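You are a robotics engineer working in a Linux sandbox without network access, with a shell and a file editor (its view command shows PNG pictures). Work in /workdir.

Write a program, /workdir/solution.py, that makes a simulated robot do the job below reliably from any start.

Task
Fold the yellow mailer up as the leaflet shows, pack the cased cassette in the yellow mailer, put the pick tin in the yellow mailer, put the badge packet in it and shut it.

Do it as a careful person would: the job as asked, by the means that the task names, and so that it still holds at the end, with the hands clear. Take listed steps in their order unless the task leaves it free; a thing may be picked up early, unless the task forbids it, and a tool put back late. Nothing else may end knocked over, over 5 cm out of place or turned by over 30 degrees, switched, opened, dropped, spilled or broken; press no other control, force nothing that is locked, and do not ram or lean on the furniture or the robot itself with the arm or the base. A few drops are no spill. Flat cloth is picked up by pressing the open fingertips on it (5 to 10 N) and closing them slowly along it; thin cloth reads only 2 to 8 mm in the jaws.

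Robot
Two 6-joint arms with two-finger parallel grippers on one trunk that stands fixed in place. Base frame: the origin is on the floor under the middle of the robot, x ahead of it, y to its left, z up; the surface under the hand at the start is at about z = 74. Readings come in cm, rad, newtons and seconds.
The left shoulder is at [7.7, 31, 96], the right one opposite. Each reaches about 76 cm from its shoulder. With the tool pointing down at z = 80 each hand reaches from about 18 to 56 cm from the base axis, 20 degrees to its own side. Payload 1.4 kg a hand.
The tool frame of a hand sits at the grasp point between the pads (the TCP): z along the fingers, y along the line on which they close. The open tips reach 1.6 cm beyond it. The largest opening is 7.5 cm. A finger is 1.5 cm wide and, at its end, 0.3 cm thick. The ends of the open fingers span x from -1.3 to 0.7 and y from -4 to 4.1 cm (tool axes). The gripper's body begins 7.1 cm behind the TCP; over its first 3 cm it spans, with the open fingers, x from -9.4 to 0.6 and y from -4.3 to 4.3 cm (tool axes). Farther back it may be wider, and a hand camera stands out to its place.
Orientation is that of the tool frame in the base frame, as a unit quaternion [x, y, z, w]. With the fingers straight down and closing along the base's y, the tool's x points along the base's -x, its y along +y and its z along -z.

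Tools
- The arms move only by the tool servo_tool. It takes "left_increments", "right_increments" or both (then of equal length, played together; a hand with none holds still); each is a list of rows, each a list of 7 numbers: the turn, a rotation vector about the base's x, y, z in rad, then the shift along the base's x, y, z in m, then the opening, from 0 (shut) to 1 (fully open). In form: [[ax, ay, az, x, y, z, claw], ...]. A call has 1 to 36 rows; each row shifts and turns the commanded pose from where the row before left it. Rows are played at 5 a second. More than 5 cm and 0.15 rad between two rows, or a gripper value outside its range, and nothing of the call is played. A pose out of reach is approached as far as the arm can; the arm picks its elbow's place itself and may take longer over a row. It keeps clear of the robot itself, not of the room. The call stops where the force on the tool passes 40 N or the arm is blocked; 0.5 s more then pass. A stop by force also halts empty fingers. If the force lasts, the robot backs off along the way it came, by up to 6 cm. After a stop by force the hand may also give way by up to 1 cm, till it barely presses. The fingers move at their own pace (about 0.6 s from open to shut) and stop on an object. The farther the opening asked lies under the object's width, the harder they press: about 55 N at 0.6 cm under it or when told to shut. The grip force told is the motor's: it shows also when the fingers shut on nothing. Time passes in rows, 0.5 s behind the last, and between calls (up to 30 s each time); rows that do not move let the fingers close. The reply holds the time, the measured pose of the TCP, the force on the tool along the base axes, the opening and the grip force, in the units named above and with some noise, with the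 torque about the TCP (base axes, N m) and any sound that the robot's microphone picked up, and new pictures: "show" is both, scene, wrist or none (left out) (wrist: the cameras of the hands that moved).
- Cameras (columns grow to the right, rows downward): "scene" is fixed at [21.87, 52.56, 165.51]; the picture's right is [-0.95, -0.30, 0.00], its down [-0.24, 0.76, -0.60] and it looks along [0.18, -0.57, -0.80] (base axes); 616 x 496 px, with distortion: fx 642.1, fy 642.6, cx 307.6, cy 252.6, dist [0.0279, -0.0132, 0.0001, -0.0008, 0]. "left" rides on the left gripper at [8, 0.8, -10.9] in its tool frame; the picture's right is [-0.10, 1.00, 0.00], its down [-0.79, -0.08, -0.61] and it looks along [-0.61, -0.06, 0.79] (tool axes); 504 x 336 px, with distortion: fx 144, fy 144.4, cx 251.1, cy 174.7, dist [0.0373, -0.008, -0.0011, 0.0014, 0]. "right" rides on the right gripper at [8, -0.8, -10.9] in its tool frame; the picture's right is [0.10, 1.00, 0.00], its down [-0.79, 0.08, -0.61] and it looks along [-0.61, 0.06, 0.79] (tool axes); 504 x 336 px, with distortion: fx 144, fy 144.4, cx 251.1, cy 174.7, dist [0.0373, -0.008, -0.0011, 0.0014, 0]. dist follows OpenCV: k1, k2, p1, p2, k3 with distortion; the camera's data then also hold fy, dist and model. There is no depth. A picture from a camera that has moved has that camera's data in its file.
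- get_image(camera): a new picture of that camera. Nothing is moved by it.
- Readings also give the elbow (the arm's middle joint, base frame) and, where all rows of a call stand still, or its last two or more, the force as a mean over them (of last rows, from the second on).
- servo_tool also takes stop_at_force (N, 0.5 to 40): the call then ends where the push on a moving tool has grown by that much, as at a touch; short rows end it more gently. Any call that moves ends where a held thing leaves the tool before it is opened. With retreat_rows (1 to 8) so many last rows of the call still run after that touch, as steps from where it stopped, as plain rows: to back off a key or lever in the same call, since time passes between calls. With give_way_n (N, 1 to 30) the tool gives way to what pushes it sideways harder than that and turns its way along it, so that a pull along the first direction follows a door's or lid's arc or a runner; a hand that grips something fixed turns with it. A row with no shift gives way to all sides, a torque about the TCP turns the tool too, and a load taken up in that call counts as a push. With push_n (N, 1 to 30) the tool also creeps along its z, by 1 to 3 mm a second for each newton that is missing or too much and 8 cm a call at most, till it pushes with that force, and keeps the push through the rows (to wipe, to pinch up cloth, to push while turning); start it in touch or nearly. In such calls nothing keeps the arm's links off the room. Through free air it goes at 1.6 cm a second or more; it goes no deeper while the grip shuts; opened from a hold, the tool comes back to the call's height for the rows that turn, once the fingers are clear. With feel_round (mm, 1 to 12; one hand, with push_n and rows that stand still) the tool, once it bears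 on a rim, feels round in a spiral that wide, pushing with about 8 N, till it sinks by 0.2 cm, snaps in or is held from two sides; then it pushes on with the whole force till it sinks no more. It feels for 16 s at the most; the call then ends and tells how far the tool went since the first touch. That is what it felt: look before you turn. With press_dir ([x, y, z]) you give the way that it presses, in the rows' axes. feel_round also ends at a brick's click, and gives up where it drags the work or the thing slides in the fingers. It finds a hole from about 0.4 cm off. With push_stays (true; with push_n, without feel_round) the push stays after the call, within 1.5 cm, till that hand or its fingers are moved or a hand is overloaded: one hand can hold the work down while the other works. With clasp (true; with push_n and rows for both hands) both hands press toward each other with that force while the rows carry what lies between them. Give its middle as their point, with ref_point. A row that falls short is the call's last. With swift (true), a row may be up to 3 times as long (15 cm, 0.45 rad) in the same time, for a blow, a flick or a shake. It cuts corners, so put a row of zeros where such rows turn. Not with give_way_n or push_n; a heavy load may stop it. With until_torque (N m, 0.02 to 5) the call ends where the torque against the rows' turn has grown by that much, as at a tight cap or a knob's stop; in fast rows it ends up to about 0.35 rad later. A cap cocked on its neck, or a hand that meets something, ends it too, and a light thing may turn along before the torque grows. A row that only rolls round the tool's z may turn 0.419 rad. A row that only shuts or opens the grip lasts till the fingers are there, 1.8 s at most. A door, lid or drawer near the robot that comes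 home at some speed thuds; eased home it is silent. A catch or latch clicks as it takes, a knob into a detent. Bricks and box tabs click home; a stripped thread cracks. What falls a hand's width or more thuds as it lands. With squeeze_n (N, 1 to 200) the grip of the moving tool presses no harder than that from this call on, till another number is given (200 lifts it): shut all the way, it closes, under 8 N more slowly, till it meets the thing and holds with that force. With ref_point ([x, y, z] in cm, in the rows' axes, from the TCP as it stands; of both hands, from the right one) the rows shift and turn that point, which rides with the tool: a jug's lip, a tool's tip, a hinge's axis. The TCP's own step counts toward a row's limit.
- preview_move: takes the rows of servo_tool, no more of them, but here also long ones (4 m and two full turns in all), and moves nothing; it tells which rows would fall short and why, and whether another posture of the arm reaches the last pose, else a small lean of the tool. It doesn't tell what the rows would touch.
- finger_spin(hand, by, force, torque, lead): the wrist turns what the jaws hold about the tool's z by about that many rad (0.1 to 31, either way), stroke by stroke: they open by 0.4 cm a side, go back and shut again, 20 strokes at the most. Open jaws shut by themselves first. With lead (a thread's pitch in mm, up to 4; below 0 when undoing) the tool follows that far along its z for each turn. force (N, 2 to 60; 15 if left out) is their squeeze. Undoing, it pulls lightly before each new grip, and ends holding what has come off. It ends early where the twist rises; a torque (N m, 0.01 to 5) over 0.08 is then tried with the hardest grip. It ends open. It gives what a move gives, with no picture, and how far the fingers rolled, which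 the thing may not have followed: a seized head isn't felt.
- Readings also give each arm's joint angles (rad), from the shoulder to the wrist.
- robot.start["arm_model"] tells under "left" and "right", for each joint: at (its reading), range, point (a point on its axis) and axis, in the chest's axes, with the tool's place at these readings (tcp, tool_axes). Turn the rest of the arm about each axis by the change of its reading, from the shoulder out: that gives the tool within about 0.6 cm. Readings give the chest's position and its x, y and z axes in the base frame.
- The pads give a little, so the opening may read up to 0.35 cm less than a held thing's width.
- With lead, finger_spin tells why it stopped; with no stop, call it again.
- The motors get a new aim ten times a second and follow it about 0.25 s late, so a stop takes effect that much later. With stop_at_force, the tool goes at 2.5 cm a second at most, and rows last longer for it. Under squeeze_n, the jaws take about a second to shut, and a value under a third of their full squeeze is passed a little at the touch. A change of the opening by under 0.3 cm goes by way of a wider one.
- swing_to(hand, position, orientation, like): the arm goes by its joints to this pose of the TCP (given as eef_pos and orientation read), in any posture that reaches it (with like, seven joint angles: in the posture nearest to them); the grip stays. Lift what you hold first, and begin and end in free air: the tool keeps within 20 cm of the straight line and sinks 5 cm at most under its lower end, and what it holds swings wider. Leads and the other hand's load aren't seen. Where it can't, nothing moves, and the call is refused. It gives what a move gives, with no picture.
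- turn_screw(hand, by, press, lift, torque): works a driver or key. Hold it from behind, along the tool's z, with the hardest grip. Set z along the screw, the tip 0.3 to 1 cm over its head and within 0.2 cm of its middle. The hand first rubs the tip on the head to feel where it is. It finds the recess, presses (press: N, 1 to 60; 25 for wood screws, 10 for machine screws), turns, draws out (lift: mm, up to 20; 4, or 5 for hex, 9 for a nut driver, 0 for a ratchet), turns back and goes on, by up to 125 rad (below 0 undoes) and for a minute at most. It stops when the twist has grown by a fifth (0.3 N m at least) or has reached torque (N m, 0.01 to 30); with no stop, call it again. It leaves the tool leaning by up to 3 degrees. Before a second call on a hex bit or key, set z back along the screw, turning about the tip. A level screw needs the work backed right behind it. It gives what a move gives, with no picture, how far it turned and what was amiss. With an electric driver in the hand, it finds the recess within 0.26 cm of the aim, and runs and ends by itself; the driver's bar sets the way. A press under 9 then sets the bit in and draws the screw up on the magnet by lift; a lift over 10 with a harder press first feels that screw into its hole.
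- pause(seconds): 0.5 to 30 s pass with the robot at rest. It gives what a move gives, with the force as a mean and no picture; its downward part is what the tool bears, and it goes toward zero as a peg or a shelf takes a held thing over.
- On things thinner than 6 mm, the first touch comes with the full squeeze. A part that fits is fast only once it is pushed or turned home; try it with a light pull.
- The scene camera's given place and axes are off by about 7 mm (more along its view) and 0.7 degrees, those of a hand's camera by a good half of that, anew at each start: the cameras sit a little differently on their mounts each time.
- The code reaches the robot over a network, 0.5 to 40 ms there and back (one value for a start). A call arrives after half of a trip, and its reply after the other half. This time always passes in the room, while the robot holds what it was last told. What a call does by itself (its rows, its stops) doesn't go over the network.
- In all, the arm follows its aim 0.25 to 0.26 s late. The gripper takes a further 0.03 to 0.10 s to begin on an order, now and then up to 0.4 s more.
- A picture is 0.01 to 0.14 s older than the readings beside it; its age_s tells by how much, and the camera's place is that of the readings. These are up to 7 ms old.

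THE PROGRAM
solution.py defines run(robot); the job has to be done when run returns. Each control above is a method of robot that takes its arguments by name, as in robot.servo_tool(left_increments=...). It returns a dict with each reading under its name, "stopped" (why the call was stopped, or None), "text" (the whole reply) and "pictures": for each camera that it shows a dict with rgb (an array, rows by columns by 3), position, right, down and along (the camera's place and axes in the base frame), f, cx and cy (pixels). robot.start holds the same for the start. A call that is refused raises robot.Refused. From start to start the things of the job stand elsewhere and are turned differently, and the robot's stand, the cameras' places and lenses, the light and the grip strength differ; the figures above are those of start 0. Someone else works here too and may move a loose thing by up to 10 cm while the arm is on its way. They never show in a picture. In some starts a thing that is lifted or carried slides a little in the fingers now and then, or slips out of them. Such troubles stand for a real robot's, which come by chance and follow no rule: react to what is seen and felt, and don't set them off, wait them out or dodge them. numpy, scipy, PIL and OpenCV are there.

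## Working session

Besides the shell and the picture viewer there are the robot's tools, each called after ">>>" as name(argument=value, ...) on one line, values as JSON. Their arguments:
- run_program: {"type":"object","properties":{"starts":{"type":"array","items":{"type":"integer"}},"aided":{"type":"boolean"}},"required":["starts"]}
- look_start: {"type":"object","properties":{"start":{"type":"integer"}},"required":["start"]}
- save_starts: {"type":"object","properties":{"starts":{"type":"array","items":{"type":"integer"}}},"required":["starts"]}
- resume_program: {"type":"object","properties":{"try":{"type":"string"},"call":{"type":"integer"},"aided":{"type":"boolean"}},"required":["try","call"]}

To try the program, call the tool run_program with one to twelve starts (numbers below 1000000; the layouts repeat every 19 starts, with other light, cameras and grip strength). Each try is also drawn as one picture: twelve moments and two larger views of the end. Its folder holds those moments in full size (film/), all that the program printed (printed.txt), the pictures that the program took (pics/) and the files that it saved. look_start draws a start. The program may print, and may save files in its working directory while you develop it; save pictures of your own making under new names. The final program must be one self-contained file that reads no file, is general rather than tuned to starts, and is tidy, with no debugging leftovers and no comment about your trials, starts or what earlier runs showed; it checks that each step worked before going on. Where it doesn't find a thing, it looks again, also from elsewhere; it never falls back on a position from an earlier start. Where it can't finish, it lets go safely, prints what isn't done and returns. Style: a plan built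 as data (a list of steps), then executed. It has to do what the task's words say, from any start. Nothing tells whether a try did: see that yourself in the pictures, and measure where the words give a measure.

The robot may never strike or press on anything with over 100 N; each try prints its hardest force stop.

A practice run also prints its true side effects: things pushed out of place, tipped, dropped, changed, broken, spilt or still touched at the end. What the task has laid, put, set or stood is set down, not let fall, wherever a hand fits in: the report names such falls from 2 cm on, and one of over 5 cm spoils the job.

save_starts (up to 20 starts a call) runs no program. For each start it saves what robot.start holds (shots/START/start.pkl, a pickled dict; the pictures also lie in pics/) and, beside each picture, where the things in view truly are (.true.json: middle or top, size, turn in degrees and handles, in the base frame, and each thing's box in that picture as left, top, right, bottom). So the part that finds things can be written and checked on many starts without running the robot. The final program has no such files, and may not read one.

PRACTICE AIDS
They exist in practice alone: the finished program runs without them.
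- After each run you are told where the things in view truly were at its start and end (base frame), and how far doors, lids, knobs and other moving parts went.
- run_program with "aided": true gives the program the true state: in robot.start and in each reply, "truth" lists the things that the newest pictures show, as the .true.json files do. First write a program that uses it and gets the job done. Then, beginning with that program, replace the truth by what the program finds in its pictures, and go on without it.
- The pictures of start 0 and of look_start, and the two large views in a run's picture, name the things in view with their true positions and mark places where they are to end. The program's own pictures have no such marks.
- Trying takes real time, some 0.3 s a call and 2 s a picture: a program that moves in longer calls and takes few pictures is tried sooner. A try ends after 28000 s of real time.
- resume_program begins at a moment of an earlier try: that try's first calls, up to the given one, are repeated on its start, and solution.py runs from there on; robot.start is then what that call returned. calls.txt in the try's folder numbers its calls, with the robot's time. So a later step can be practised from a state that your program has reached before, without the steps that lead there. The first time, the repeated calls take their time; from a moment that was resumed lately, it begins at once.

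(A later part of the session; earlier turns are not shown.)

>>> run_program(starts=[224,225,226,227,228,229,230,231,232,233,234,235])

```text
start 224: the program ran to its end; ended at 768 s after 618 calls; force stops 1, the hardest at 40 N; side effects: none; picture: runs/103_start224/film.png
truly, at the start (base frame, cm): yellow mailer middle [36.4, -10.7, 74.1], turned -103.0 degrees; cased cassette middle [51.3, -36.2, 77.4], turned 2.0 degrees; yellow mailer inside top [36.8, -10.8, 74.3], turned -103.0 degrees; pick tin middle [56.3, 12.2, 74.8], turned -24.0 degrees; badge packet middle [38.5, 21.8, 74.8], turned -45.0 degrees; yellow mailer left front ear middle [29.8, 2.7, 74.1], turned to -0.0 degrees (shut 90.0, open 0.0); yellow mailer left outer wall middle [39.3, 1.9, 74.1], turned to -0.0 degrees (shut 90.0, open 0.0); yellow mailer front wall middle [27.1, -8.6, 74.1], turned to 0.0 degrees (shut 90.0, open 0.0); yellow mailer left wall top middle [40.2, 5.8, 74.1], turned to 0.0 degrees (shut 90.0, open 0.0); yellow mailer left inner wall middle [41.0, 9.7, 74.1], turned to 0.0 degrees (shut 90.0, open 0.0); yellow mailer right front ear middle [24.7, -20.0, 74.1], turned to -0.0 degrees (shut 90.0, open 0.0); yellow mailer right outer wall middle [33.5, -23.4, 74.1], turned to -0.0 degrees (shut 90.0, open 0.0); yellow mailer right wall top middle [32.6, -27.3, 74.1], turned to 0.0 degrees (shut 90.0, open 0.0); yellow mailer right inner wall middle [31.8, -31.1, 74.1], turned to 0.0 degrees (shut 90.0, open 0.0); yellow mailer left back ear middle [48.2, -1.5, 74.1], turned to 0.0 degrees (shut 90.0, open 0.0); yellow mailer right back ear middle [43.0, -24.2, 74.1], turned to 0.0 degrees (shut 90.0, open 0.0)
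truly, at the end (base frame, cm): yellow mailer left wall top middle [37.3, 7.7, 81.5], turned to 84.8 degrees (shut 90.0, open 0.0); yellow mailer right wall top middle [36.9, -10.3, 81.5], turned to 86.1 degrees (shut 90.0, open 0.0); yellow mailer left front ear middle [33.8, 7.8, 77.8], turned to 89.5 degrees (shut 90.0, open 0.0); yellow mailer left outer wall middle [37.3, 8.0, 77.8], turned to 89.6 degrees (shut 90.0, open 0.0); yellow mailer left inner wall middle [37.3, 7.3, 77.9], turned to 94.6 degrees (shut 90.0, open 0.0); yellow mailer left lid wing middle [38.2, 6.9, 78.5], turned to 89.2 degrees (shut 90.0, open 0.0); yellow mailer right front ear middle [33.4, -10.2, 77.8], turned to 89.5 degrees (shut 90.0, open 0.0); yellow mailer right outer wall middle [36.8, -10.7, 77.8], turned to 89.6 degrees (shut 90.0, open 0.0); yellow mailer right inner wall middle [36.9, -10.0, 77.9], turned to 93.3 degrees (shut 90.0, open 0.0); yellow mailer right lid wing middle [37.8, -9.6, 78.5], turned to 89.2 degrees (shut 90.0, open 0.0); yellow mailer lid middle [37.9, -1.3, 81.3], turned to 96.8 degrees (shut 90.0, open 0.0); yellow mailer tuck flap middle [31.8, -1.2, 77.8], turned to 82.1 degrees (shut 90.0, open 0.0); yellow mailer front wall middle [30.9, -1.2, 77.8], turned to 86.0 degrees (shut 90.0, open 0.0); yellow mailer back wall middle [43.3, -1.5, 77.8], turned to 84.8 degrees (shut 90.0, open 0.0); purple plug middle [33.4, 41.1, 74.6], turned 0.0 degrees; blue plug middle [30.4, 42.7, 74.6], turned 0.0 degrees
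truly, parts that move: yellow mailer left front ear turns from 90 (shut) to 0 (open) degrees: -0 at the start, -27.5 to 164.7 on the way, 89.5 at the end; yellow mailer left outer wall turns from 90 (shut) to 0 (open) degrees: -0 at the start, -0.1 to 90.4 on the way, 89.6 at the end; yellow mailer front wall turns from 90 (shut) to 0 (open) degrees: 0 at the start, 0 to 146.7 on the way, 86 at the end; yellow mailer left wall top turns from 90 (shut) to 0 (open) degrees: 0 at the start, -0.1 to 99.3 on the way, 84.8 at the end; yellow mailer left inner wall turns from 90 (shut) to 0 (open) degrees: 0 at the start, -0.2 to 119.8 on the way, 94.6 at the end; yellow mailer right front ear turns from 90 (shut) to 0 (open) degrees: -0 at the start, -27.5 to 163.7 on the way, 89.5 at the end; yellow mailer right outer wall turns from 90 (shut) to 0 (open) degrees: -0 at the start, -0.4 to 90.4 on the way, 89.6 at the end; yellow mailer right wall top turns from 90 (shut) to 0 (open) degrees: 0 at the start, -0.1 to 91.2 on the way, 86.1 at the end
Trouble (stand the front wall up): the arms stopped in row 3 (right hand): the force on the tool passed its limit at 40 N (the readings are from after the stop); the commanded pose is now the measured one.
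Not yet done: stand the front wall up.
Trouble (roll the left wall in): the mailer does not look as expected.
Not yet done: roll the left wall in.
The mailer is folded, packed and shut.

start 225: the program ran to its end; ended at 670 s after 573 calls; force stops 0; side effects: none; picture: runs/103_start225/film.png
truly, at the start (base frame, cm): yellow mailer middle [46.2, -18.3, 74.1], turned -103.0 degrees; cased cassette middle [41.1, -48.4, 77.4], turned 2.0 degrees; yellow mailer inside top [46.6, -18.4, 74.3], turned -103.0 degrees; pick tin middle [46.8, 17.3, 74.8], turned 143.0 degrees; badge packet middle [38.8, 5.0, 74.8], turned 20.0 degrees; yellow mailer right front ear middle [34.5, -27.6, 74.1], turned to -0.0 degrees (shut 90.0, open 0.0); yellow mailer right wall top middle [42.5, -34.9, 74.1], turned to 0.0 degrees (shut 90.0, open 0.0); yellow mailer right inner wall middle [41.6, -38.7, 74.1], turned to 0.0 degrees (shut 90.0, open 0.0); yellow mailer right outer wall middle [43.3, -31.0, 74.1], turned to -0.0 degrees (shut 90.0, open 0.0); yellow mailer front wall middle [37.0, -16.2, 74.1], turned to -0.0 degrees (shut 90.0, open 0.0); yellow mailer right back ear middle [52.8, -31.7, 74.1], turned to 0.0 degrees (shut 90.0, open 0.0); yellow mailer left front ear middle [39.7, -4.9, 74.1], turned to -0.0 degrees (shut 90.0, open 0.0); yellow mailer back wall middle [55.6, -20.4, 74.1], turned to -0.0 degrees (shut 90.0, open 0.0); yellow mailer left wall top middle [50.0, -1.7, 74.1], turned to 0.0 degrees (shut 90.0, open 0.0); yellow mailer left inner wall middle [50.9, 2.1, 74.1], turned to 0.0 degrees (shut 90.0, open 0.0); yellow mailer right lid wing middle [62.3, -33.2, 74.1], turned to 0.0 degrees (shut 90.0, open 0.0)
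truly, at the end (base frame, cm): yellow mailer left wall top middle [38.5, 7.5, 81.5], turned to 86.1 degrees (shut 90.0, open 0.0); yellow mailer left front ear middle [35.0, 7.4, 77.8], turned to 89.5 degrees (shut 90.0, open 0.0); yellow mailer left outer wall middle [38.5, 7.8, 77.8], turned to 89.6 degrees (shut 90.0, open 0.0); yellow mailer right wall top middle [38.6, -10.6, 81.5], turned to 87.6 degrees (shut 90.0, open 0.0); yellow mailer left lid wing middle [39.5, 6.7, 78.5], turned to 89.2 degrees (shut 90.0, open 0.0); yellow mailer left inner wall middle [38.5, 7.1, 77.9], turned to 93.3 degrees (shut 90.0, open 0.0); yellow mailer right front ear middle [35.1, -10.6, 77.8], turned to 89.5 degrees (shut 90.0, open 0.0); yellow mailer right outer wall middle [38.6, -10.9, 77.8], turned to 89.6 degrees (shut 90.0, open 0.0); yellow mailer right inner wall middle [38.6, -10.2, 77.9], turned to 91.9 degrees (shut 90.0, open 0.0); yellow mailer right lid wing middle [39.5, -9.8, 78.5], turned to 89.2 degrees (shut 90.0, open 0.0); yellow mailer lid middle [39.4, -1.6, 81.3], turned to 97.3 degrees (shut 90.0, open 0.0); purple plug middle [43.4, 31.1, 74.6], turned 0.0 degrees; blue plug middle [40.4, 32.7, 74.6], turned 0.0 degrees; yellow mailer tuck flap middle [33.3, -1.6, 77.8], turned to 81.6 degrees (shut 90.0, open 0.0); yellow mailer front wall middle [32.4, -1.6, 77.8], turned to 85.9 degrees (shut 90.0, open 0.0); yellow plug middle [37.4, 36.8, 74.6], turned 0.0 degrees
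truly, parts that move: yellow mailer right front ear turns from 90 (shut) to 0 (open) degrees: -0 at the start, -21.5 to 165.5 on the way, 89.5 at the end; yellow mailer right wall top turns from 90 (shut) to 0 (open) degrees: 0 at the start, -0.4 to 90.2 on the way, 87.6 at the end; yellow mailer right inner wall turns from 90 (shut) to 0 (open) degrees: 0 at the start, -0.2 to 120.2 on the way, 91.9 at the end; yellow mailer right outer wall turns from 90 (shut) to 0 (open) degrees: -0 at the start, -0.7 to 90.4 on the way, 89.6 at the end; yellow mailer front wall turns from 90 (shut) to 0 (open) degrees: -0 at the start, -0 to 144.4 on the way, 85.9 at the end; yellow mailer right back ear turns from 90 (shut) to 0 (open) degrees: 0 at the start, 0 to 172 on the way, 89.5 at the end; yellow mailer left front ear turns from 90 (shut) to 0 (open) degrees: -0 at the start, -21.5 to 165.5 on the way, 89.5 at the end; yellow mailer back wall turns from 90 (shut) to 0 (open) degrees: -0 at the start, -0 to 92.3 on the way, 84.4 at the end
Not yet done: square the blank up.
Trouble (pack the cased cassette): the arms stopped in row 3 (right hand): the held thing left the tool; the commanded pose is now the measured one.
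Not yet done: pack the cased cassette.
The mailer is folded, packed and shut.

start 226: the program ran to its end; ended at 660 s after 535 calls; force stops 0; side effects: none; picture: runs/103_start226/film.png
truly, at the start (base frame, cm): yellow mailer middle [27.9, -7.2, 74.1], turned -107.0 degrees; cased cassette middle [32.8, -40.0, 77.4], turned 11.0 degrees; yellow mailer inside top [28.2, -7.3, 74.3], turned -107.0 degrees; pick tin middle [20.7, 12.5, 74.8], turned 18.0 degrees; badge packet middle [33.2, 25.3, 74.8], turned -42.0 degrees; yellow mailer left outer wall middle [31.6, 5.3, 74.1], turned to -0.0 degrees (shut 90.0, open 0.0); yellow mailer left front ear middle [22.2, 6.7, 74.1], turned to -0.0 degrees (shut 90.0, open 0.0); yellow mailer left wall top middle [32.8, 9.1, 74.1], turned to 0.0 degrees (shut 90.0, open 0.0); yellow mailer left inner wall middle [33.9, 12.8, 74.1], turned to 0.0 degrees (shut 90.0, open 0.0); yellow mailer front wall middle [18.7, -4.4, 74.1], turned to -0.0 degrees (shut 90.0, open 0.0); yellow mailer left back ear middle [40.2, 1.2, 74.1], turned to 0.0 degrees (shut 90.0, open 0.0); yellow mailer back wall middle [37.0, -9.9, 74.1], turned to -0.0 degrees (shut 90.0, open 0.0); yellow mailer right outer wall middle [24.1, -19.6, 74.1], turned to -0.0 degrees (shut 90.0, open 0.0); yellow mailer right back ear middle [33.5, -21.0, 74.1], turned to 0.0 degrees (shut 90.0, open 0.0); yellow mailer right wall top middle [23.0, -23.4, 74.1], turned to 0.0 degrees (shut 90.0, open 0.0); yellow mailer left lid wing middle [49.1, -2.2, 74.1], turned to 0.0 degrees (shut 90.0, open 0.0)
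truly, at the end (base frame, cm): yellow mailer left wall top middle [38.0, 7.8, 81.5], turned to 86.2 degrees (shut 90.0, open 0.0); yellow mailer right wall top middle [38.0, -10.2, 81.5], turned to 87.6 degrees (shut 90.0, open 0.0); yellow mailer left front ear middle [34.5, 7.8, 77.9], turned to 89.5 degrees (shut 90.0, open 0.0); yellow mailer left outer wall middle [38.0, 8.2, 77.8], turned to 89.6 degrees (shut 90.0, open 0.0); yellow mailer left lid wing middle [38.9, 7.0, 78.5], turned to 89.2 degrees (shut 90.0, open 0.0); yellow mailer left inner wall middle [38.0, 7.4, 77.9], turned to 93.2 degrees (shut 90.0, open 0.0); yellow mailer right front ear middle [34.4, -10.2, 77.9], turned to 89.5 degrees (shut 90.0, open 0.0); yellow mailer right outer wall middle [38.0, -10.6, 77.8], turned to 89.6 degrees (shut 90.0, open 0.0); yellow mailer right inner wall middle [38.0, -9.8, 77.9], turned to 91.8 degrees (shut 90.0, open 0.0); yellow mailer right lid wing middle [38.9, -9.4, 78.5], turned to 89.2 degrees (shut 90.0, open 0.0); yellow mailer lid middle [38.8, -1.2, 81.3], turned to 97.0 degrees (shut 90.0, open 0.0); yellow mailer tuck flap middle [32.7, -1.2, 77.8], turned to 81.9 degrees (shut 90.0, open 0.0); yellow mailer front wall middle [31.8, -1.2, 77.8], turned to 85.7 degrees (shut 90.0, open 0.0); purple plug middle [28.4, 36.1, 74.6], turned 0.0 degrees; yellow mailer back wall middle [44.2, -1.2, 77.8], turned to 84.5 degrees (shut 90.0, open 0.0); blue plug middle [25.4, 37.7, 74.6], turned 0.0 degrees
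truly, parts that move: yellow mailer left outer wall turns from 90 (shut) to 0 (open) degrees: -0 at the start, -0.5 to 90.4 on the way, 89.6 at the end; yellow mailer left front ear turns from 90 (shut) to 0 (open) degrees: -0 at the start, -21.2 to 165 on the way, 89.5 at the end; yellow mailer left wall top turns from 90 (shut) to 0 (open) degrees: 0 at the start, -0.4 to 98.9 on the way, 86.2 at the end; yellow mailer left inner wall turns from 90 (shut) to 0 (open) degrees: 0 at the start, 0 to 120.4 on the way, 93.2 at the end; yellow mailer front wall turns from 90 (shut) to 0 (open) degrees: -0 at the start, -0 to 144.2 on the way, 85.7 at the end; yellow mailer left back ear turns from 90 (shut) to 0 (open) degrees: 0 at the start, 0 to 172 on the way, 89.5 at the end; yellow mailer back wall turns from 90 (shut) to 0 (open) degrees: -0 at the start, -0 to 92.3 on the way, 84.5 at the end; yellow mailer right outer wall turns from 90 (shut) to 0 (open) degrees: -0 at the start, -0.3 to 90.4 on the way, 89.6 at the end
The mailer is folded, packed and shut.

start 227: the program ran to its end; ended at 681 s after 551 calls; force stops 0; side effects: none; picture: runs/103_start227/film.png
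truly, at the start (base frame, cm): yellow mailer middle [24.7, -12.9, 74.1], turned -79.0 degrees; cased cassette middle [50.4, -41.9, 77.4], turned -1.0 degrees; yellow mailer inside top [25.1, -12.8, 74.3], turned -79.0 degrees; pick tin middle [38.3, 17.5, 74.8], turned 12.0 degrees; badge packet middle [51.2, 7.6, 74.8], turned -22.0 degrees; yellow mailer right outer wall middle [27.2, -25.6, 74.1], turned to -0.0 degrees (shut 90.0, open 0.0); yellow mailer right back ear middle [36.2, -22.5, 74.1], turned to 0.0 degrees (shut 90.0, open 0.0); yellow mailer right wall top middle [27.9, -29.5, 74.1], turned to 0.0 degrees (shut 90.0, open 0.0); yellow mailer left back ear middle [31.8, 0.3, 74.1], turned to 0.0 degrees (shut 90.0, open 0.0); yellow mailer left wall top middle [21.5, 3.8, 74.1], turned to 0.0 degrees (shut 90.0, open 0.0); yellow mailer left outer wall middle [22.3, -0.1, 74.1], turned to -0.0 degrees (shut 90.0, open 0.0); yellow mailer right inner wall middle [28.7, -33.4, 74.1], turned to 0.0 degrees (shut 90.0, open 0.0); yellow mailer left inner wall middle [20.8, 7.7, 74.1], turned to 0.0 degrees (shut 90.0, open 0.0); yellow mailer right front ear middle [17.7, -26.1, 74.1], turned to -0.0 degrees (shut 90.0, open 0.0); yellow mailer back wall middle [34.1, -11.1, 74.1], turned to -0.0 degrees (shut 90.0, open 0.0); yellow mailer right lid wing middle [45.4, -20.0, 74.1], turned to 0.0 degrees (shut 90.0, open 0.0)
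truly, at the end (base frame, cm): yellow mailer left wall top middle [36.9, 6.9, 81.5], turned to 85.8 degrees (shut 90.0, open 0.0); yellow mailer right wall top middle [37.7, -11.2, 81.5], turned to 87.1 degrees (shut 90.0, open 0.0); yellow mailer left front ear middle [33.3, 6.7, 77.9], turned to 89.5 degrees (shut 90.0, open 0.0); yellow mailer left outer wall middle [36.9, 7.2, 77.8], turned to 89.6 degrees (shut 90.0, open 0.0); yellow mailer left lid wing middle [37.9, 6.1, 78.5], turned to 89.2 degrees (shut 90.0, open 0.0); yellow mailer left inner wall middle [36.9, 6.5, 77.9], turned to 93.6 degrees (shut 90.0, open 0.0); yellow mailer right front ear middle [34.1, -11.3, 77.9], turned to 89.5 degrees (shut 90.0, open 0.0); yellow mailer right outer wall middle [37.8, -11.5, 77.8], turned to 89.6 degrees (shut 90.0, open 0.0); yellow mailer right inner wall middle [37.7, -10.8, 77.9], turned to 92.3 degrees (shut 90.0, open 0.0); yellow mailer right lid wing middle [38.6, -10.3, 78.5], turned to 89.2 degrees (shut 90.0, open 0.0); purple plug middle [28.4, 31.1, 74.6], turned 0.0 degrees; yellow mailer lid middle [38.2, -2.1, 81.2], turned to 97.1 degrees (shut 90.0, open 0.0); yellow mailer tuck flap middle [32.1, -2.4, 77.8], turned to 81.8 degrees (shut 90.0, open 0.0); yellow mailer front wall middle [31.1, -2.4, 77.8], turned to 84.0 degrees (shut 90.0, open 0.0); yellow mailer back wall middle [43.6, -1.9, 77.8], turned to 84.6 degrees (shut 90.0, open 0.0); yellow plug middle [22.4, 36.8, 74.6], turned 0.0 degrees
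truly, parts that move: yellow mailer right outer wall turns from 90 (shut) to 0 (open) degrees: -0 at the start, -0.1 to 90.4 on the way, 89.6 at the end; yellow mailer right back ear turns from 90 (shut) to 0 (open) degrees: 0 at the start, 0 to 172 on the way, 89.5 at the end; yellow mailer right wall top turns from 90 (shut) to 0 (open) degrees: 0 at the start, -0.2 to 90.2 on the way, 87.1 at the end; yellow mailer left back ear turns from 90 (shut) to 0 (open) degrees: 0 at the start, 0 to 172 on the way, 89.5 at the end; yellow mailer left wall top turns from 90 (shut) to 0 (open) degrees: 0 at the start, -0.2 to 98.8 on the way, 85.8 at the end; yellow mailer left outer wall turns from 90 (shut) to 0 (open) degrees: -0 at the start, -0.1 to 90.4 on the way, 89.6 at the end; yellow mailer right inner wall turns from 90 (shut) to 0 (open) degrees: 0 at the start, -0.1 to 120.3 on the way, 92.3 at the end; yellow mailer left inner wall turns from 90 (shut) to 0 (open) degrees: 0 at the start, -0.1 to 120.4 on the way, 93.6 at the end
The mailer is folded, packed and shut.

start 228: the program ran to its end; ended at 728 s after 576 calls; force stops 0; side effects: none; picture: runs/103_start228/film.png
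truly, at the start (base frame, cm): yellow mailer middle [33.8, -5.7, 74.1], turned -123.0 degrees; cased cassette middle [44.9, -38.7, 77.4], turned -26.0 degrees; yellow mailer inside top [34.1, -5.9, 74.3], turned -123.0 degrees; pick tin middle [66.3, 20.4, 74.8], turned -179.0 degrees; badge packet middle [56.6, 25.4, 74.8], turned 176.0 degrees; yellow mailer right outer wall middle [26.8, -16.7, 74.1], turned to -0.0 degrees (shut 90.0, open 0.0); yellow mailer right back ear middle [35.4, -20.6, 74.1], turned to 0.0 degrees (shut 90.0, open 0.0); yellow mailer right wall top middle [24.6, -20.0, 74.1], turned to 0.0 degrees (shut 90.0, open 0.0); yellow mailer back wall middle [41.8, -10.9, 74.1], turned to -0.0 degrees (shut 90.0, open 0.0); yellow mailer right front ear middle [19.6, -10.5, 74.1], turned to -0.0 degrees (shut 90.0, open 0.0); yellow mailer right inner wall middle [22.5, -23.3, 74.1], turned to 0.0 degrees (shut 90.0, open 0.0); yellow mailer front wall middle [25.8, -0.6, 74.1], turned to -0.0 degrees (shut 90.0, open 0.0); yellow plug middle [27.4, 41.8, 74.6], turned 0.0 degrees; red plug middle [24.4, 42.1, 74.6], turned 0.0 degrees; yellow mailer right lid wing middle [43.8, -25.1, 74.1], turned to 0.0 degrees (shut 90.0, open 0.0); yellow mailer lid middle [49.7, -16.0, 74.1], turned to -0.0 degrees (shut 90.0, open 0.0)
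truly, at the end (base frame, cm): yellow mailer left wall top middle [37.9, 7.5, 81.5], turned to 85.6 degrees (shut 90.0, open 0.0); yellow mailer right wall top middle [38.3, -10.5, 81.5], turned to 88.0 degrees (shut 90.0, open 0.0); yellow mailer left front ear middle [34.3, 7.4, 77.9], turned to 89.5 degrees (shut 90.0, open 0.0); yellow mailer left outer wall middle [37.9, 7.8, 77.8], turned to 89.6 degrees (shut 90.0, open 0.0); yellow mailer left inner wall middle [37.9, 7.1, 77.9], turned to 93.8 degrees (shut 90.0, open 0.0); yellow mailer left lid wing middle [38.8, 6.7, 78.5], turned to 89.2 degrees (shut 90.0, open 0.0); yellow mailer right front ear middle [34.8, -10.6, 77.9], turned to 89.5 degrees (shut 90.0, open 0.0); yellow mailer right outer wall middle [38.3, -10.9, 77.8], turned to 89.6 degrees (shut 90.0, open 0.0); yellow mailer right inner wall middle [38.3, -10.2, 77.9], turned to 91.4 degrees (shut 90.0, open 0.0); yellow mailer right lid wing middle [39.2, -9.7, 78.5], turned to 89.2 degrees (shut 90.0, open 0.0); yellow mailer lid middle [38.9, -1.5, 81.2], turned to 97.1 degrees (shut 90.0, open 0.0); yellow mailer tuck flap middle [32.8, -1.6, 77.8], turned to 81.8 degrees (shut 90.0, open 0.0); yellow mailer front wall middle [31.9, -1.7, 77.8], turned to 85.7 degrees (shut 90.0, open 0.0); purple plug middle [33.4, 36.1, 74.6], turned 0.0 degrees; blue plug middle [30.4, 37.7, 74.6], turned 0.0 degrees; yellow mailer back wall middle [44.3, -1.4, 77.8], turned to 84.6 degrees (shut 90.0, open 0.0)
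truly, parts that move: yellow mailer right outer wall turns from 90 (shut) to 0 (open) degrees: -0 at the start, -0.2 to 90.4 on the way, 89.6 at the end; yellow mailer right back ear turns from 90 (shut) to 0 (open) degrees: 0 at the start, 0 to 172 on the way, 89.5 at the end; yellow mailer right wall top turns from 90 (shut) to 0 (open) degrees: 0 at the start, 0 to 90.3 on the way, 88 at the end; yellow mailer back wall turns from 90 (shut) to 0 (open) degrees: -0 at the start, -0.1 to 92.3 on the way, 84.6 at the end; yellow mailer right front ear turns from 90 (shut) to 0 (open) degrees: -0 at the start, -21.8 to 163.8 on the way, 89.5 at the end; yellow mailer right inner wall turns from 90 (shut) to 0 (open) degrees: 0 at the start, -0.1 to 120.1 on the way, 91.4 at the end; yellow mailer front wall turns from 90 (shut) to 0 (open) degrees: -0 at the start, -0 to 144.5 on the way, 85.7 at the end; yellow mailer right lid wing turns from 90 (shut) to 0 (open) degrees: 0 at the start, 0 to 90.6 on the way, 89.2 at the end
Not yet done: bring far things within reach.
The mailer is folded, packed and shut.

start 229: the program ran to its end; ended at 680 s after 556 calls; force stops 0; side effects: none; picture: runs/103_start229/film.png
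truly, at the start (base frame, cm): yellow mailer middle [42.7, 8.6, 74.1], turned -105.0 degrees; cased cassette middle [43.9, -31.1, 77.4], turned 5.0 degrees; yellow mailer inside top [43.1, 8.5, 74.3], turned -105.0 degrees; pick tin middle [57.3, 37.4, 74.8], turned 33.0 degrees; badge packet middle [36.1, 37.6, 74.8], turned -1.0 degrees; yellow mailer right front ear middle [30.7, -0.3, 74.1], turned to -0.0 degrees (shut 90.0, open 0.0); yellow mailer right wall top middle [38.5, -7.8, 74.1], turned to 0.0 degrees (shut 90.0, open 0.0); yellow mailer right outer wall middle [39.5, -3.9, 74.1], turned to -0.0 degrees (shut 90.0, open 0.0); yellow mailer right inner wall middle [37.5, -11.6, 74.1], turned to 0.0 degrees (shut 90.0, open 0.0); yellow mailer left front ear middle [36.6, 22.3, 74.1], turned to -0.0 degrees (shut 90.0, open 0.0); yellow mailer front wall middle [33.5, 11.0, 74.1], turned to -0.0 degrees (shut 90.0, open 0.0); yellow mailer left outer wall middle [46.0, 21.2, 74.1], turned to -0.0 degrees (shut 90.0, open 0.0); yellow mailer left wall top middle [47.0, 25.1, 74.1], turned to 0.0 degrees (shut 90.0, open 0.0); yellow mailer left inner wall middle [48.0, 28.9, 74.1], turned to 0.0 degrees (shut 90.0, open 0.0); yellow mailer right back ear middle [48.9, -5.0, 74.1], turned to 0.0 degrees (shut 90.0, open 0.0); yellow mailer back wall middle [52.0, 6.2, 74.1], turned to -0.0 degrees (shut 90.0, open 0.0)
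truly, at the end (base frame, cm): yellow mailer left wall top middle [37.1, 6.7, 81.5], turned to 86.0 degrees (shut 90.0, open 0.0); yellow mailer right wall top middle [38.1, -11.3, 81.5], turned to 89.6 degrees (shut 90.0, open 0.0); yellow mailer left outer wall middle [37.1, 7.0, 77.8], turned to 89.6 degrees (shut 90.0, open 0.0); yellow mailer left front ear middle [33.7, 6.5, 77.8], turned to 89.5 degrees (shut 90.0, open 0.0); yellow mailer left lid wing middle [38.1, 6.0, 78.5], turned to 89.2 degrees (shut 90.0, open 0.0); yellow mailer left inner wall middle [37.1, 6.3, 77.9], turned to 93.4 degrees (shut 90.0, open 0.0); yellow mailer right front ear middle [34.7, -11.5, 77.8], turned to 89.5 degrees (shut 90.0, open 0.0); yellow mailer right outer wall middle [38.1, -11.7, 77.8], turned to 89.6 degrees (shut 90.0, open 0.0); yellow mailer right inner wall middle [38.1, -10.9, 77.9], turned to 89.9 degrees (shut 90.0, open 0.0); yellow mailer right lid wing middle [39.0, -10.5, 78.5], turned to 89.2 degrees (shut 90.0, open 0.0); yellow mailer right back ear middle [41.7, -11.1, 77.9], turned to 89.5 degrees (shut 90.0, open 0.0); yellow mailer lid middle [38.4, -2.3, 81.2], turned to 96.9 degrees (shut 90.0, open 0.0); yellow mailer tuck flap middle [32.4, -2.6, 77.8], turned to 82.1 degrees (shut 90.0, open 0.0); yellow mailer front wall middle [31.5, -2.7, 77.8], turned to 86.5 degrees (shut 90.0, open 0.0); yellow mailer back wall middle [43.8, -2.0, 77.8], turned to 84.9 degrees (shut 90.0, open 0.0); purple plug middle [43.4, 46.1, 74.6], turned 0.0 degrees
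truly, parts that move: yellow mailer right front ear turns from 90 (shut) to 0 (open) degrees: -0 at the start, -23.8 to 163.7 on the way, 89.5 at the end; yellow mailer right wall top turns from 90 (shut) to 0 (open) degrees: 0 at the start, -0.3 to 90.5 on the way, 89.6 at the end; yellow mailer right outer wall turns from 90 (shut) to 0 (open) degrees: -0 at the start, -0.2 to 90.4 on the way, 89.6 at the end; yellow mailer right inner wall turns from 90 (shut) to 0 (open) degrees: 0 at the start, -0.1 to 103.7 on the way, 89.9 at the end; yellow mailer left front ear turns from 90 (shut) to 0 (open) degrees: -0 at the start, -23.8 to 163.6 on the way, 89.5 at the end; yellow mailer front wall turns from 90 (shut) to 0 (open) degrees: -0 at the start, -0 to 145.2 on the way, 86.5 at the end; yellow mailer left outer wall turns from 90 (shut) to 0 (open) degrees: -0 at the start, -0.1 to 90.4 on the way, 89.6 at the end; yellow mailer left wall top turns from 90 (shut) to 0 (open) degrees: 0 at the start, -0.2 to 98.8 on the way, 86 at the end
Not yet done: bend the back wall further.
The mailer is folded, packed and shut.

start 230: the program ran to its end; ended at 721 s after 582 calls; force stops 0; side effects: none; picture: runs/103_start230/film.png
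truly, at the start (base frame, cm): yellow mailer middle [39.2, -10.0, 74.1], turned -94.0 degrees; cased cassette middle [56.4, -41.2, 77.4], turned 9.0 degrees; yellow mailer inside top [39.6, -10.0, 74.3], turned -94.0 degrees; pick tin middle [47.0, 20.6, 74.8], turned 130.0 degrees; badge packet middle [68.9, 9.6, 74.8], turned -46.0 degrees; yellow mailer right outer wall middle [38.2, -23.0, 74.1], turned to -0.0 degrees (shut 90.0, open 0.0); yellow mailer right wall top middle [37.9, -27.0, 74.1], turned to 0.0 degrees (shut 90.0, open 0.0); yellow mailer right inner wall middle [37.6, -30.9, 74.1], turned to 0.0 degrees (shut 90.0, open 0.0); yellow mailer right front ear middle [28.9, -20.9, 74.1], turned to -0.0 degrees (shut 90.0, open 0.0); red plug middle [34.4, 37.1, 74.6], turned 0.0 degrees; yellow plug middle [37.4, 36.8, 74.6], turned 0.0 degrees; yellow mailer right back ear middle [47.7, -22.3, 74.1], turned to 0.0 degrees (shut 90.0, open 0.0); modular synthesiser middle [53.3, 51.5, 77.1], turned -90.0 degrees; yellow mailer front wall middle [29.7, -9.3, 74.1], turned to -0.0 degrees (shut 90.0, open 0.0); blue plug middle [40.4, 32.7, 74.6], turned 0.0 degrees; yellow mailer back wall middle [48.7, -10.7, 74.1], turned to -0.0 degrees (shut 90.0, open 0.0)
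truly, at the end (base frame, cm): yellow mailer middle [37.3, -1.0, 74.1], turned -90.0 degrees; yellow mailer left wall top middle [37.4, 8.0, 81.5], turned to 86.4 degrees (shut 90.0, open 0.0); yellow mailer left front ear middle [33.7, 8.0, 77.9], turned to 89.5 degrees (shut 90.0, open 0.0); yellow mailer right wall top middle [37.2, -10.1, 81.5], turned to 88.1 degrees (shut 90.0, open 0.0); yellow mailer left outer wall middle [37.4, 8.3, 77.8], turned to 89.6 degrees (shut 90.0, open 0.0); yellow mailer left inner wall middle [37.4, 7.6, 77.9], turned to 93.0 degrees (shut 90.0, open 0.0); yellow mailer left lid wing middle [38.2, 7.2, 78.5], turned to 89.2 degrees (shut 90.0, open 0.0); yellow mailer right front ear middle [33.6, -10.0, 77.9], turned to 89.5 degrees (shut 90.0, open 0.0); yellow mailer right outer wall middle [37.2, -10.4, 77.8], turned to 89.6 degrees (shut 90.0, open 0.0); yellow mailer right inner wall middle [37.2, -9.7, 77.9], turned to 91.4 degrees (shut 90.0, open 0.0); yellow mailer right lid wing middle [38.1, -9.3, 78.5], turned to 89.1 degrees (shut 90.0, open 0.0); yellow mailer lid middle [38.1, -1.0, 81.2], turned to 96.8 degrees (shut 90.0, open 0.0); blue plug middle [40.4, 32.7, 74.6], turned 0.0 degrees; yellow mailer tuck flap middle [32.0, -1.0, 77.8], turned to 82.1 degrees (shut 90.0, open 0.0); purple plug middle [43.4, 31.1, 74.6], turned 0.0 degrees; yellow mailer front wall middle [31.0, -1.0, 77.7], turned to 83.9 degrees (shut 90.0, open 0.0)
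truly, parts that move: yellow mailer right outer wall turns from 90 (shut) to 0 (open) degrees: -0 at the start, -0.2 to 90.4 on the way, 89.6 at the end; yellow mailer right wall top turns from 90 (shut) to 0 (open) degrees: 0 at the start, -0.1 to 98.7 on the way, 88.1 at the end; yellow mailer right inner wall turns from 90 (shut) to 0 (open) degrees: 0 at the start, -0.2 to 118.9 on the way, 91.4 at the end; yellow mailer right front ear turns from 90 (shut) to 0 (open) degrees: -0 at the start, -22.1 to 164.4 on the way, 89.5 at the end; yellow mailer right back ear turns from 90 (shut) to 0 (open) degrees: 0 at the start, 0 to 172 on the way, 89.5 at the end; yellow mailer front wall turns from 90 (shut) to 0 (open) degrees: -0 at the start, -0 to 144.6 on the way, 83.9 at the end; yellow mailer back wall turns from 90 (shut) to 0 (open) degrees: -0 at the start, -0 to 92.3 on the way, 85 at the end; yellow mailer left outer wall turns from 90 (shut) to 0 (open) degrees: -0 at the start, -0.4 to 90.4 on the way, 89.6 at the end
The mailer is folded, packed and shut.

start 231: the program ran to its end; ended at 660 s after 542 calls; force stops 0; side effects: none; picture: runs/103_start231/film.png
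truly, at the start (base frame, cm): yellow mailer middle [27.0, -15.1, 74.1], turned -89.0 degrees; cased cassette middle [37.2, -47.9, 77.4], turned -34.0 degrees; yellow mailer inside top [27.4, -15.1, 74.3], turned -89.0 degrees; pick tin middle [40.1, 9.1, 74.8], turned 110.0 degrees; badge packet middle [36.6, 20.7, 74.8], turned -138.0 degrees; yellow mailer left inner wall middle [26.7, 5.8, 74.1], turned to 0.0 degrees (shut 90.0, open 0.0); yellow mailer left wall top middle [26.8, 1.9, 74.1], turned to 0.0 degrees (shut 90.0, open 0.0); yellow mailer left outer wall middle [26.8, -2.1, 74.1], turned to -0.0 degrees (shut 90.0, open 0.0); yellow mailer left back ear middle [36.2, -3.3, 74.1], turned to 0.0 degrees (shut 90.0, open 0.0); yellow mailer left front ear middle [17.4, -3.6, 74.1], turned to -0.0 degrees (shut 90.0, open 0.0); yellow mailer right wall top middle [27.2, -32.1, 74.1], turned to 0.0 degrees (shut 90.0, open 0.0); yellow mailer right inner wall middle [27.3, -36.0, 74.1], turned to 0.0 degrees (shut 90.0, open 0.0); yellow mailer right outer wall middle [27.2, -28.1, 74.1], turned to -0.0 degrees (shut 90.0, open 0.0); yellow mailer right back ear middle [36.6, -26.6, 74.1], turned to 0.0 degrees (shut 90.0, open 0.0); yellow mailer right front ear middle [17.7, -26.9, 74.1], turned to -0.0 degrees (shut 90.0, open 0.0); yellow mailer right lid wing middle [46.1, -25.8, 74.1], turned to 0.0 degrees (shut 90.0, open 0.0)
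truly, at the end (base frame, cm): yellow mailer left wall top middle [37.4, 6.6, 81.5], turned to 84.8 degrees (shut 90.0, open 0.0); yellow mailer right wall top middle [38.1, -11.5, 81.5], turned to 86.2 degrees (shut 90.0, open 0.0); yellow mailer left front ear middle [33.9, 6.4, 77.9], turned to 89.5 degrees (shut 90.0, open 0.0); yellow mailer left outer wall middle [37.4, 6.9, 77.8], turned to 89.6 degrees (shut 90.0, open 0.0); yellow mailer left lid wing middle [38.4, 5.8, 78.5], turned to 89.2 degrees (shut 90.0, open 0.0); yellow mailer left inner wall middle [37.4, 6.2, 77.9], turned to 94.6 degrees (shut 90.0, open 0.0); yellow mailer right front ear middle [34.5, -11.6, 77.9], turned to 89.5 degrees (shut 90.0, open 0.0); yellow mailer right outer wall middle [38.1, -11.8, 77.8], turned to 89.6 degrees (shut 90.0, open 0.0); yellow mailer right inner wall middle [38.0, -11.1, 77.9], turned to 93.2 degrees (shut 90.0, open 0.0); yellow mailer right lid wing middle [39.0, -10.7, 78.5], turned to 89.2 degrees (shut 90.0, open 0.0); purple plug middle [28.4, 31.1, 74.6], turned 0.0 degrees; yellow mailer lid middle [38.6, -2.4, 81.3], turned to 97.0 degrees (shut 90.0, open 0.0); yellow mailer tuck flap middle [32.5, -2.7, 77.8], turned to 81.9 degrees (shut 90.0, open 0.0); blue plug middle [25.4, 32.7, 74.6], turned 0.0 degrees; yellow mailer front wall middle [31.5, -2.7, 77.8], turned to 85.5 degrees (shut 90.0, open 0.0); yellow mailer back wall middle [44.0, -2.2, 77.8], turned to 84.6 degrees (shut 90.0, open 0.0)
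truly, parts that move: yellow mailer left inner wall turns from 90 (shut) to 0 (open) degrees: 0 at the start, -0.1 to 120.1 on the way, 94.6 at the end; yellow mailer left wall top turns from 90 (shut) to 0 (open) degrees: 0 at the start, -0.2 to 98.8 on the way, 84.8 at the end; yellow mailer left outer wall turns from 90 (shut) to 0 (open) degrees: -0 at the start, -0.2 to 90.4 on the way, 89.6 at the end; yellow mailer left back ear turns from 90 (shut) to 0 (open) degrees: 0 at the start, 0 to 172 on the way, 89.5 at the end; yellow mailer left front ear turns from 90 (shut) to 0 (open) degrees: -0 at the start, -19.9 to 165.3 on the way, 89.5 at the end; yellow mailer right wall top turns from 90 (shut) to 0 (open) degrees: 0 at the start, -0.1 to 90 on the way, 86.2 at the end; yellow mailer right inner wall turns from 90 (shut) to 0 (open) degrees: 0 at the start, -0.1 to 120.6 on the way, 93.2 at the end; yellow mailer right outer wall turns from 90 (shut) to 0 (open) degrees: -0 at the start, -0 to 90.5 on the way, 89.6 at the end
The mailer is folded, packed and shut.

start 232: the program ran to its end; ended at 955 s after 817 calls; force stops 2, the hardest at 40 N; side effects: none; picture: runs/103_start232/film.png
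truly, at the start (base frame, cm): yellow mailer middle [30.5, -8.9, 74.1], turned -103.0 degrees; cased cassette middle [52.4, -37.8, 77.4], turned 16.0 degrees; yellow mailer inside top [30.9, -9.0, 74.3], turned -103.0 degrees; pick tin middle [49.7, 8.4, 74.8], turned 4.0 degrees; badge packet middle [28.0, 20.5, 74.8], turned -3.0 degrees; yellow mailer left front ear middle [24.0, 4.6, 74.1], turned to -0.0 degrees (shut 90.0, open 0.0); yellow mailer left wall top middle [34.4, 7.7, 74.1], turned to 0.0 degrees (shut 90.0, open 0.0); yellow mailer left outer wall middle [33.5, 3.8, 74.1], turned to -0.0 degrees (shut 90.0, open 0.0); yellow mailer left inner wall middle [35.3, 11.5, 74.1], turned to 0.0 degrees (shut 90.0, open 0.0); yellow mailer front wall middle [21.2, -6.7, 74.1], turned to -0.0 degrees (shut 90.0, open 0.0); yellow mailer right outer wall middle [27.5, -21.5, 74.1], turned to -0.0 degrees (shut 90.0, open 0.0); yellow mailer right wall top middle [26.6, -25.4, 74.1], turned to 0.0 degrees (shut 90.0, open 0.0); yellow mailer left back ear middle [42.3, 0.3, 74.1], turned to 0.0 degrees (shut 90.0, open 0.0); yellow mailer right front ear middle [18.7, -18.0, 74.1], turned to -0.0 degrees (shut 90.0, open 0.0); yellow mailer right back ear middle [37.0, -22.4, 74.1], turned to 0.0 degrees (shut 90.0, open 0.0); yellow mailer right inner wall middle [25.7, -29.2, 74.1], turned to 0.0 degrees (shut 90.0, open 0.0)
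truly, at the end (base frame, cm): yellow mailer middle [38.4, -2.0, 74.1], turned -88.0 degrees; yellow mailer left wall top middle [38.0, 7.0, 81.5], turned to 85.5 degrees (shut 90.0, open 0.0); yellow mailer right wall top middle [38.7, -11.0, 81.5], turned to 87.2 degrees (shut 90.0, open 0.0); yellow mailer left front ear middle [34.5, 6.9, 77.9], turned to 89.5 degrees (shut 90.0, open 0.0); yellow mailer left outer wall middle [38.0, 7.3, 77.8], turned to 89.6 degrees (shut 90.0, open 0.0); yellow mailer left lid wing middle [39.0, 6.3, 78.5], turned to 89.2 degrees (shut 90.0, open 0.0); yellow mailer left inner wall middle [38.0, 6.6, 77.9], turned to 93.9 degrees (shut 90.0, open 0.0); yellow mailer right front ear middle [35.2, -11.2, 77.9], turned to 89.5 degrees (shut 90.0, open 0.0); yellow mailer right outer wall middle [38.7, -11.4, 77.8], turned to 89.6 degrees (shut 90.0, open 0.0); yellow mailer right inner wall middle [38.7, -10.7, 77.9], turned to 92.4 degrees (shut 90.0, open 0.0); yellow mailer right lid wing middle [39.7, -10.2, 78.5], turned to 89.0 degrees (shut 90.0, open 0.0); yellow mailer right back ear middle [42.3, -10.9, 77.9], turned to 89.5 degrees (shut 90.0, open 0.0); purple plug middle [28.4, 31.1, 74.6], turned 0.0 degrees; yellow mailer lid middle [39.2, -2.0, 81.3], turned to 97.1 degrees (shut 90.0, open 0.0); blue plug middle [25.4, 32.7, 74.6], turned 0.0 degrees; yellow mailer tuck flap middle [33.2, -2.2, 77.8], turned to 81.8 degrees (shut 90.0, open 0.0)
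truly, parts that move: yellow mailer left front ear turns from 90 (shut) to 0 (open) degrees: -0 at the start, -18.7 to 164.4 on the way, 89.5 at the end; yellow mailer left wall top turns from 90 (shut) to 0 (open) degrees: 0 at the start, -0.1 to 98.8 on the way, 85.5 at the end; yellow mailer left outer wall turns from 90 (shut) to 0 (open) degrees: -0 at the start, -0 to 90.4 on the way, 89.6 at the end; yellow mailer left inner wall turns from 90 (shut) to 0 (open) degrees: 0 at the start, 0 to 119.8 on the way, 93.9 at the end; yellow mailer front wall turns from 90 (shut) to 0 (open) degrees: -0 at the start, -0 to 143.3 on the way, 84.8 at the end; yellow mailer right outer wall turns from 90 (shut) to 0 (open) degrees: -0 at the start, -0 to 90.4 on the way, 89.6 at the end; yellow mailer right wall top turns from 90 (shut) to 0 (open) degrees: 0 at the start, -0.1 to 90.6 on the way, 87.2 at the end; yellow mailer left back ear turns from 90 (shut) to 0 (open) degrees: 0 at the start, 0 to 172 on the way, 89.5 at the end
Not yet done: make room for folding.
Not yet done: make room for folding.
Not yet done: make room for folding.
Not yet done: make room for folding.
Not yet done: make room for folding.
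Trouble (make room for folding): the arms stopped in row 3 (left hand): the force on the tool passed its limit at 40 N (the readings are from after the stop); the commanded pose is now the measured one.
The mailer is folded, packed and shut.

start 233: the program ran to its end; ended at 637 s after 545 calls; force stops 1, the hardest at 40 N; side effects: none; picture: runs/103_start233/film.png
truly, at the start (base frame, cm): yellow mailer middle [36.1, -8.6, 74.1], turned -93.0 degrees; cased cassette middle [34.6, -37.5, 77.4], turned -16.0 degrees; yellow mailer inside top [36.5, -8.6, 74.3], turned -93.0 degrees; pick tin middle [32.4, 27.2, 74.8], turned 105.0 degrees; badge packet middle [51.2, 19.6, 74.8], turned -42.0 degrees; yellow mailer right outer wall middle [35.5, -21.6, 74.1], turned to -0.0 degrees (shut 90.0, open 0.0); yellow mailer right wall top middle [35.3, -25.6, 74.1], turned to 0.0 degrees (shut 90.0, open 0.0); yellow mailer right back ear middle [44.9, -20.7, 74.1], turned to 0.0 degrees (shut 90.0, open 0.0); yellow mailer right front ear middle [26.1, -19.8, 74.1], turned to -0.0 degrees (shut 90.0, open 0.0); yellow mailer back wall middle [45.7, -9.1, 74.1], turned to -0.0 degrees (shut 90.0, open 0.0); yellow mailer right inner wall middle [35.1, -29.5, 74.1], turned to 0.0 degrees (shut 90.0, open 0.0); yellow mailer front wall middle [26.6, -8.2, 74.1], turned to -0.0 degrees (shut 90.0, open 0.0); yellow mailer left inner wall middle [37.1, 12.3, 74.1], turned to 0.0 degrees (shut 90.0, open 0.0); yellow mailer left wall top middle [36.9, 8.4, 74.1], turned to 0.0 degrees (shut 90.0, open 0.0); yellow mailer left front ear middle [27.2, 3.5, 74.1], turned to -0.0 degrees (shut 90.0, open 0.0); yellow mailer left outer wall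 middle [36.7, 4.4, 74.1], turned to -0.0 degrees (shut 90.0, open 0.0)
truly, at the end (base frame, cm): yellow mailer left wall top middle [37.8, 7.6, 81.5], turned to 86.2 degrees (shut 90.0, open 0.0); yellow mailer right wall top middle [38.8, -10.4, 81.5], turned to 88.0 degrees (shut 90.0, open 0.0); yellow mailer left front ear middle [34.3, 7.4, 77.9], turned to 89.5 degrees (shut 90.0, open 0.0); yellow mailer left outer wall middle [37.8, 7.9, 77.8], turned to 89.6 degrees (shut 90.0, open 0.0); yellow mailer left lid wing middle [38.8, 6.9, 78.5], turned to 89.2 degrees (shut 90.0, open 0.0); yellow mailer left inner wall middle [37.9, 7.2, 77.9], turned to 93.2 degrees (shut 90.0, open 0.0); yellow mailer right front ear middle [35.2, -10.6, 77.9], turned to 89.5 degrees (shut 90.0, open 0.0); yellow mailer right outer wall middle [38.8, -10.8, 77.8], turned to 89.6 degrees (shut 90.0, open 0.0); yellow mailer right inner wall middle [38.7, -10.0, 77.9], turned to 91.4 degrees (shut 90.0, open 0.0); yellow mailer right lid wing middle [39.7, -9.6, 78.5], turned to 89.2 degrees (shut 90.0, open 0.0); yellow mailer lid middle [39.2, -1.4, 81.2], turned to 97.2 degrees (shut 90.0, open 0.0); yellow mailer tuck flap middle [33.1, -1.7, 77.8], turned to 81.7 degrees (shut 90.0, open 0.0); yellow mailer front wall middle [32.1, -1.7, 77.8], turned to 84.7 degrees (shut 90.0, open 0.0); yellow mailer back wall middle [44.5, -1.1, 77.8], turned to 84.5 degrees (shut 90.0, open 0.0); purple plug middle [33.4, 41.1, 74.6], turned 0.0 degrees; blue plug middle [30.4, 42.7, 74.6], turned 0.0 degrees
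truly, parts that move: yellow mailer right outer wall turns from 90 (shut) to 0 (open) degrees: -0 at the start, -0.4 to 90.4 on the way, 89.6 at the end; yellow mailer right wall top turns from 90 (shut) to 0 (open) degrees: 0 at the start, -0.3 to 91.1 on the way, 88 at the end; yellow mailer right back ear turns from 90 (shut) to 0 (open) degrees: 0 at the start, 0 to 172 on the way, 89.5 at the end; yellow mailer right front ear turns from 90 (shut) to 0 (open) degrees: -0 at the start, -16.4 to 163.9 on the way, 89.5 at the end; yellow mailer back wall turns from 90 (shut) to 0 (open) degrees: -0 at the start, -0.1 to 92.3 on the way, 84.5 at the end; yellow mailer right inner wall turns from 90 (shut) to 0 (open) degrees: 0 at the start, -0.2 to 119.8 on the way, 91.4 at the end; yellow mailer front wall turns from 90 (shut) to 0 (open) degrees: -0 at the start, -0 to 143 on the way, 84.7 at the end; yellow mailer left inner wall turns from 90 (shut) to 0 (open) degrees: 0 at the start, -0.1 to 120.3 on the way, 93.2 at the end
The mailer is folded, packed and shut.

start 234: the program ran to its end; ended at 654 s after 546 calls; force stops 0; side effects: none; picture: runs/103_start234/film.png
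truly, at the start (base frame, cm): yellow mailer middle [32.6, -3.9, 74.1], turned -103.0 degrees; cased cassette middle [50.3, -36.3, 77.4], turned -44.0 degrees; yellow mailer inside top [33.0, -3.9, 74.3], turned -103.0 degrees; pick tin middle [27.3, 22.3, 74.8], turned -118.0 degrees; badge packet middle [37.1, 27.4, 74.8], turned -1.0 degrees; yellow mailer left front ear middle [26.1, 9.7, 74.1], turned to -0.0 degrees (shut 90.0, open 0.0); yellow mailer left wall top middle [36.5, 12.7, 74.1], turned to 0.0 degrees (shut 90.0, open 0.0); yellow mailer left inner wall middle [37.4, 16.5, 74.1], turned to 0.0 degrees (shut 90.0, open 0.0); yellow mailer left outer wall middle [35.6, 8.8, 74.1], turned to -0.0 degrees (shut 90.0, open 0.0); yellow mailer right outer wall middle [29.5, -16.5, 74.1], turned to -0.0 degrees (shut 90.0, open 0.0); yellow mailer right wall top middle [28.6, -20.4, 74.1], turned to 0.0 degrees (shut 90.0, open 0.0); yellow mailer right back ear middle [39.0, -17.4, 74.1], turned to 0.0 degrees (shut 90.0, open 0.0); yellow mailer right front ear middle [20.7, -13.0, 74.1], turned to -0.0 degrees (shut 90.0, open 0.0); yellow mailer back wall middle [41.9, -6.1, 74.1], turned to -0.0 degrees (shut 90.0, open 0.0); yellow mailer right inner wall middle [27.7, -24.2, 74.1], turned to 0.0 degrees (shut 90.0, open 0.0); yellow mailer front wall middle [23.3, -1.6, 74.1], turned to -0.0 degrees (shut 90.0, open 0.0)
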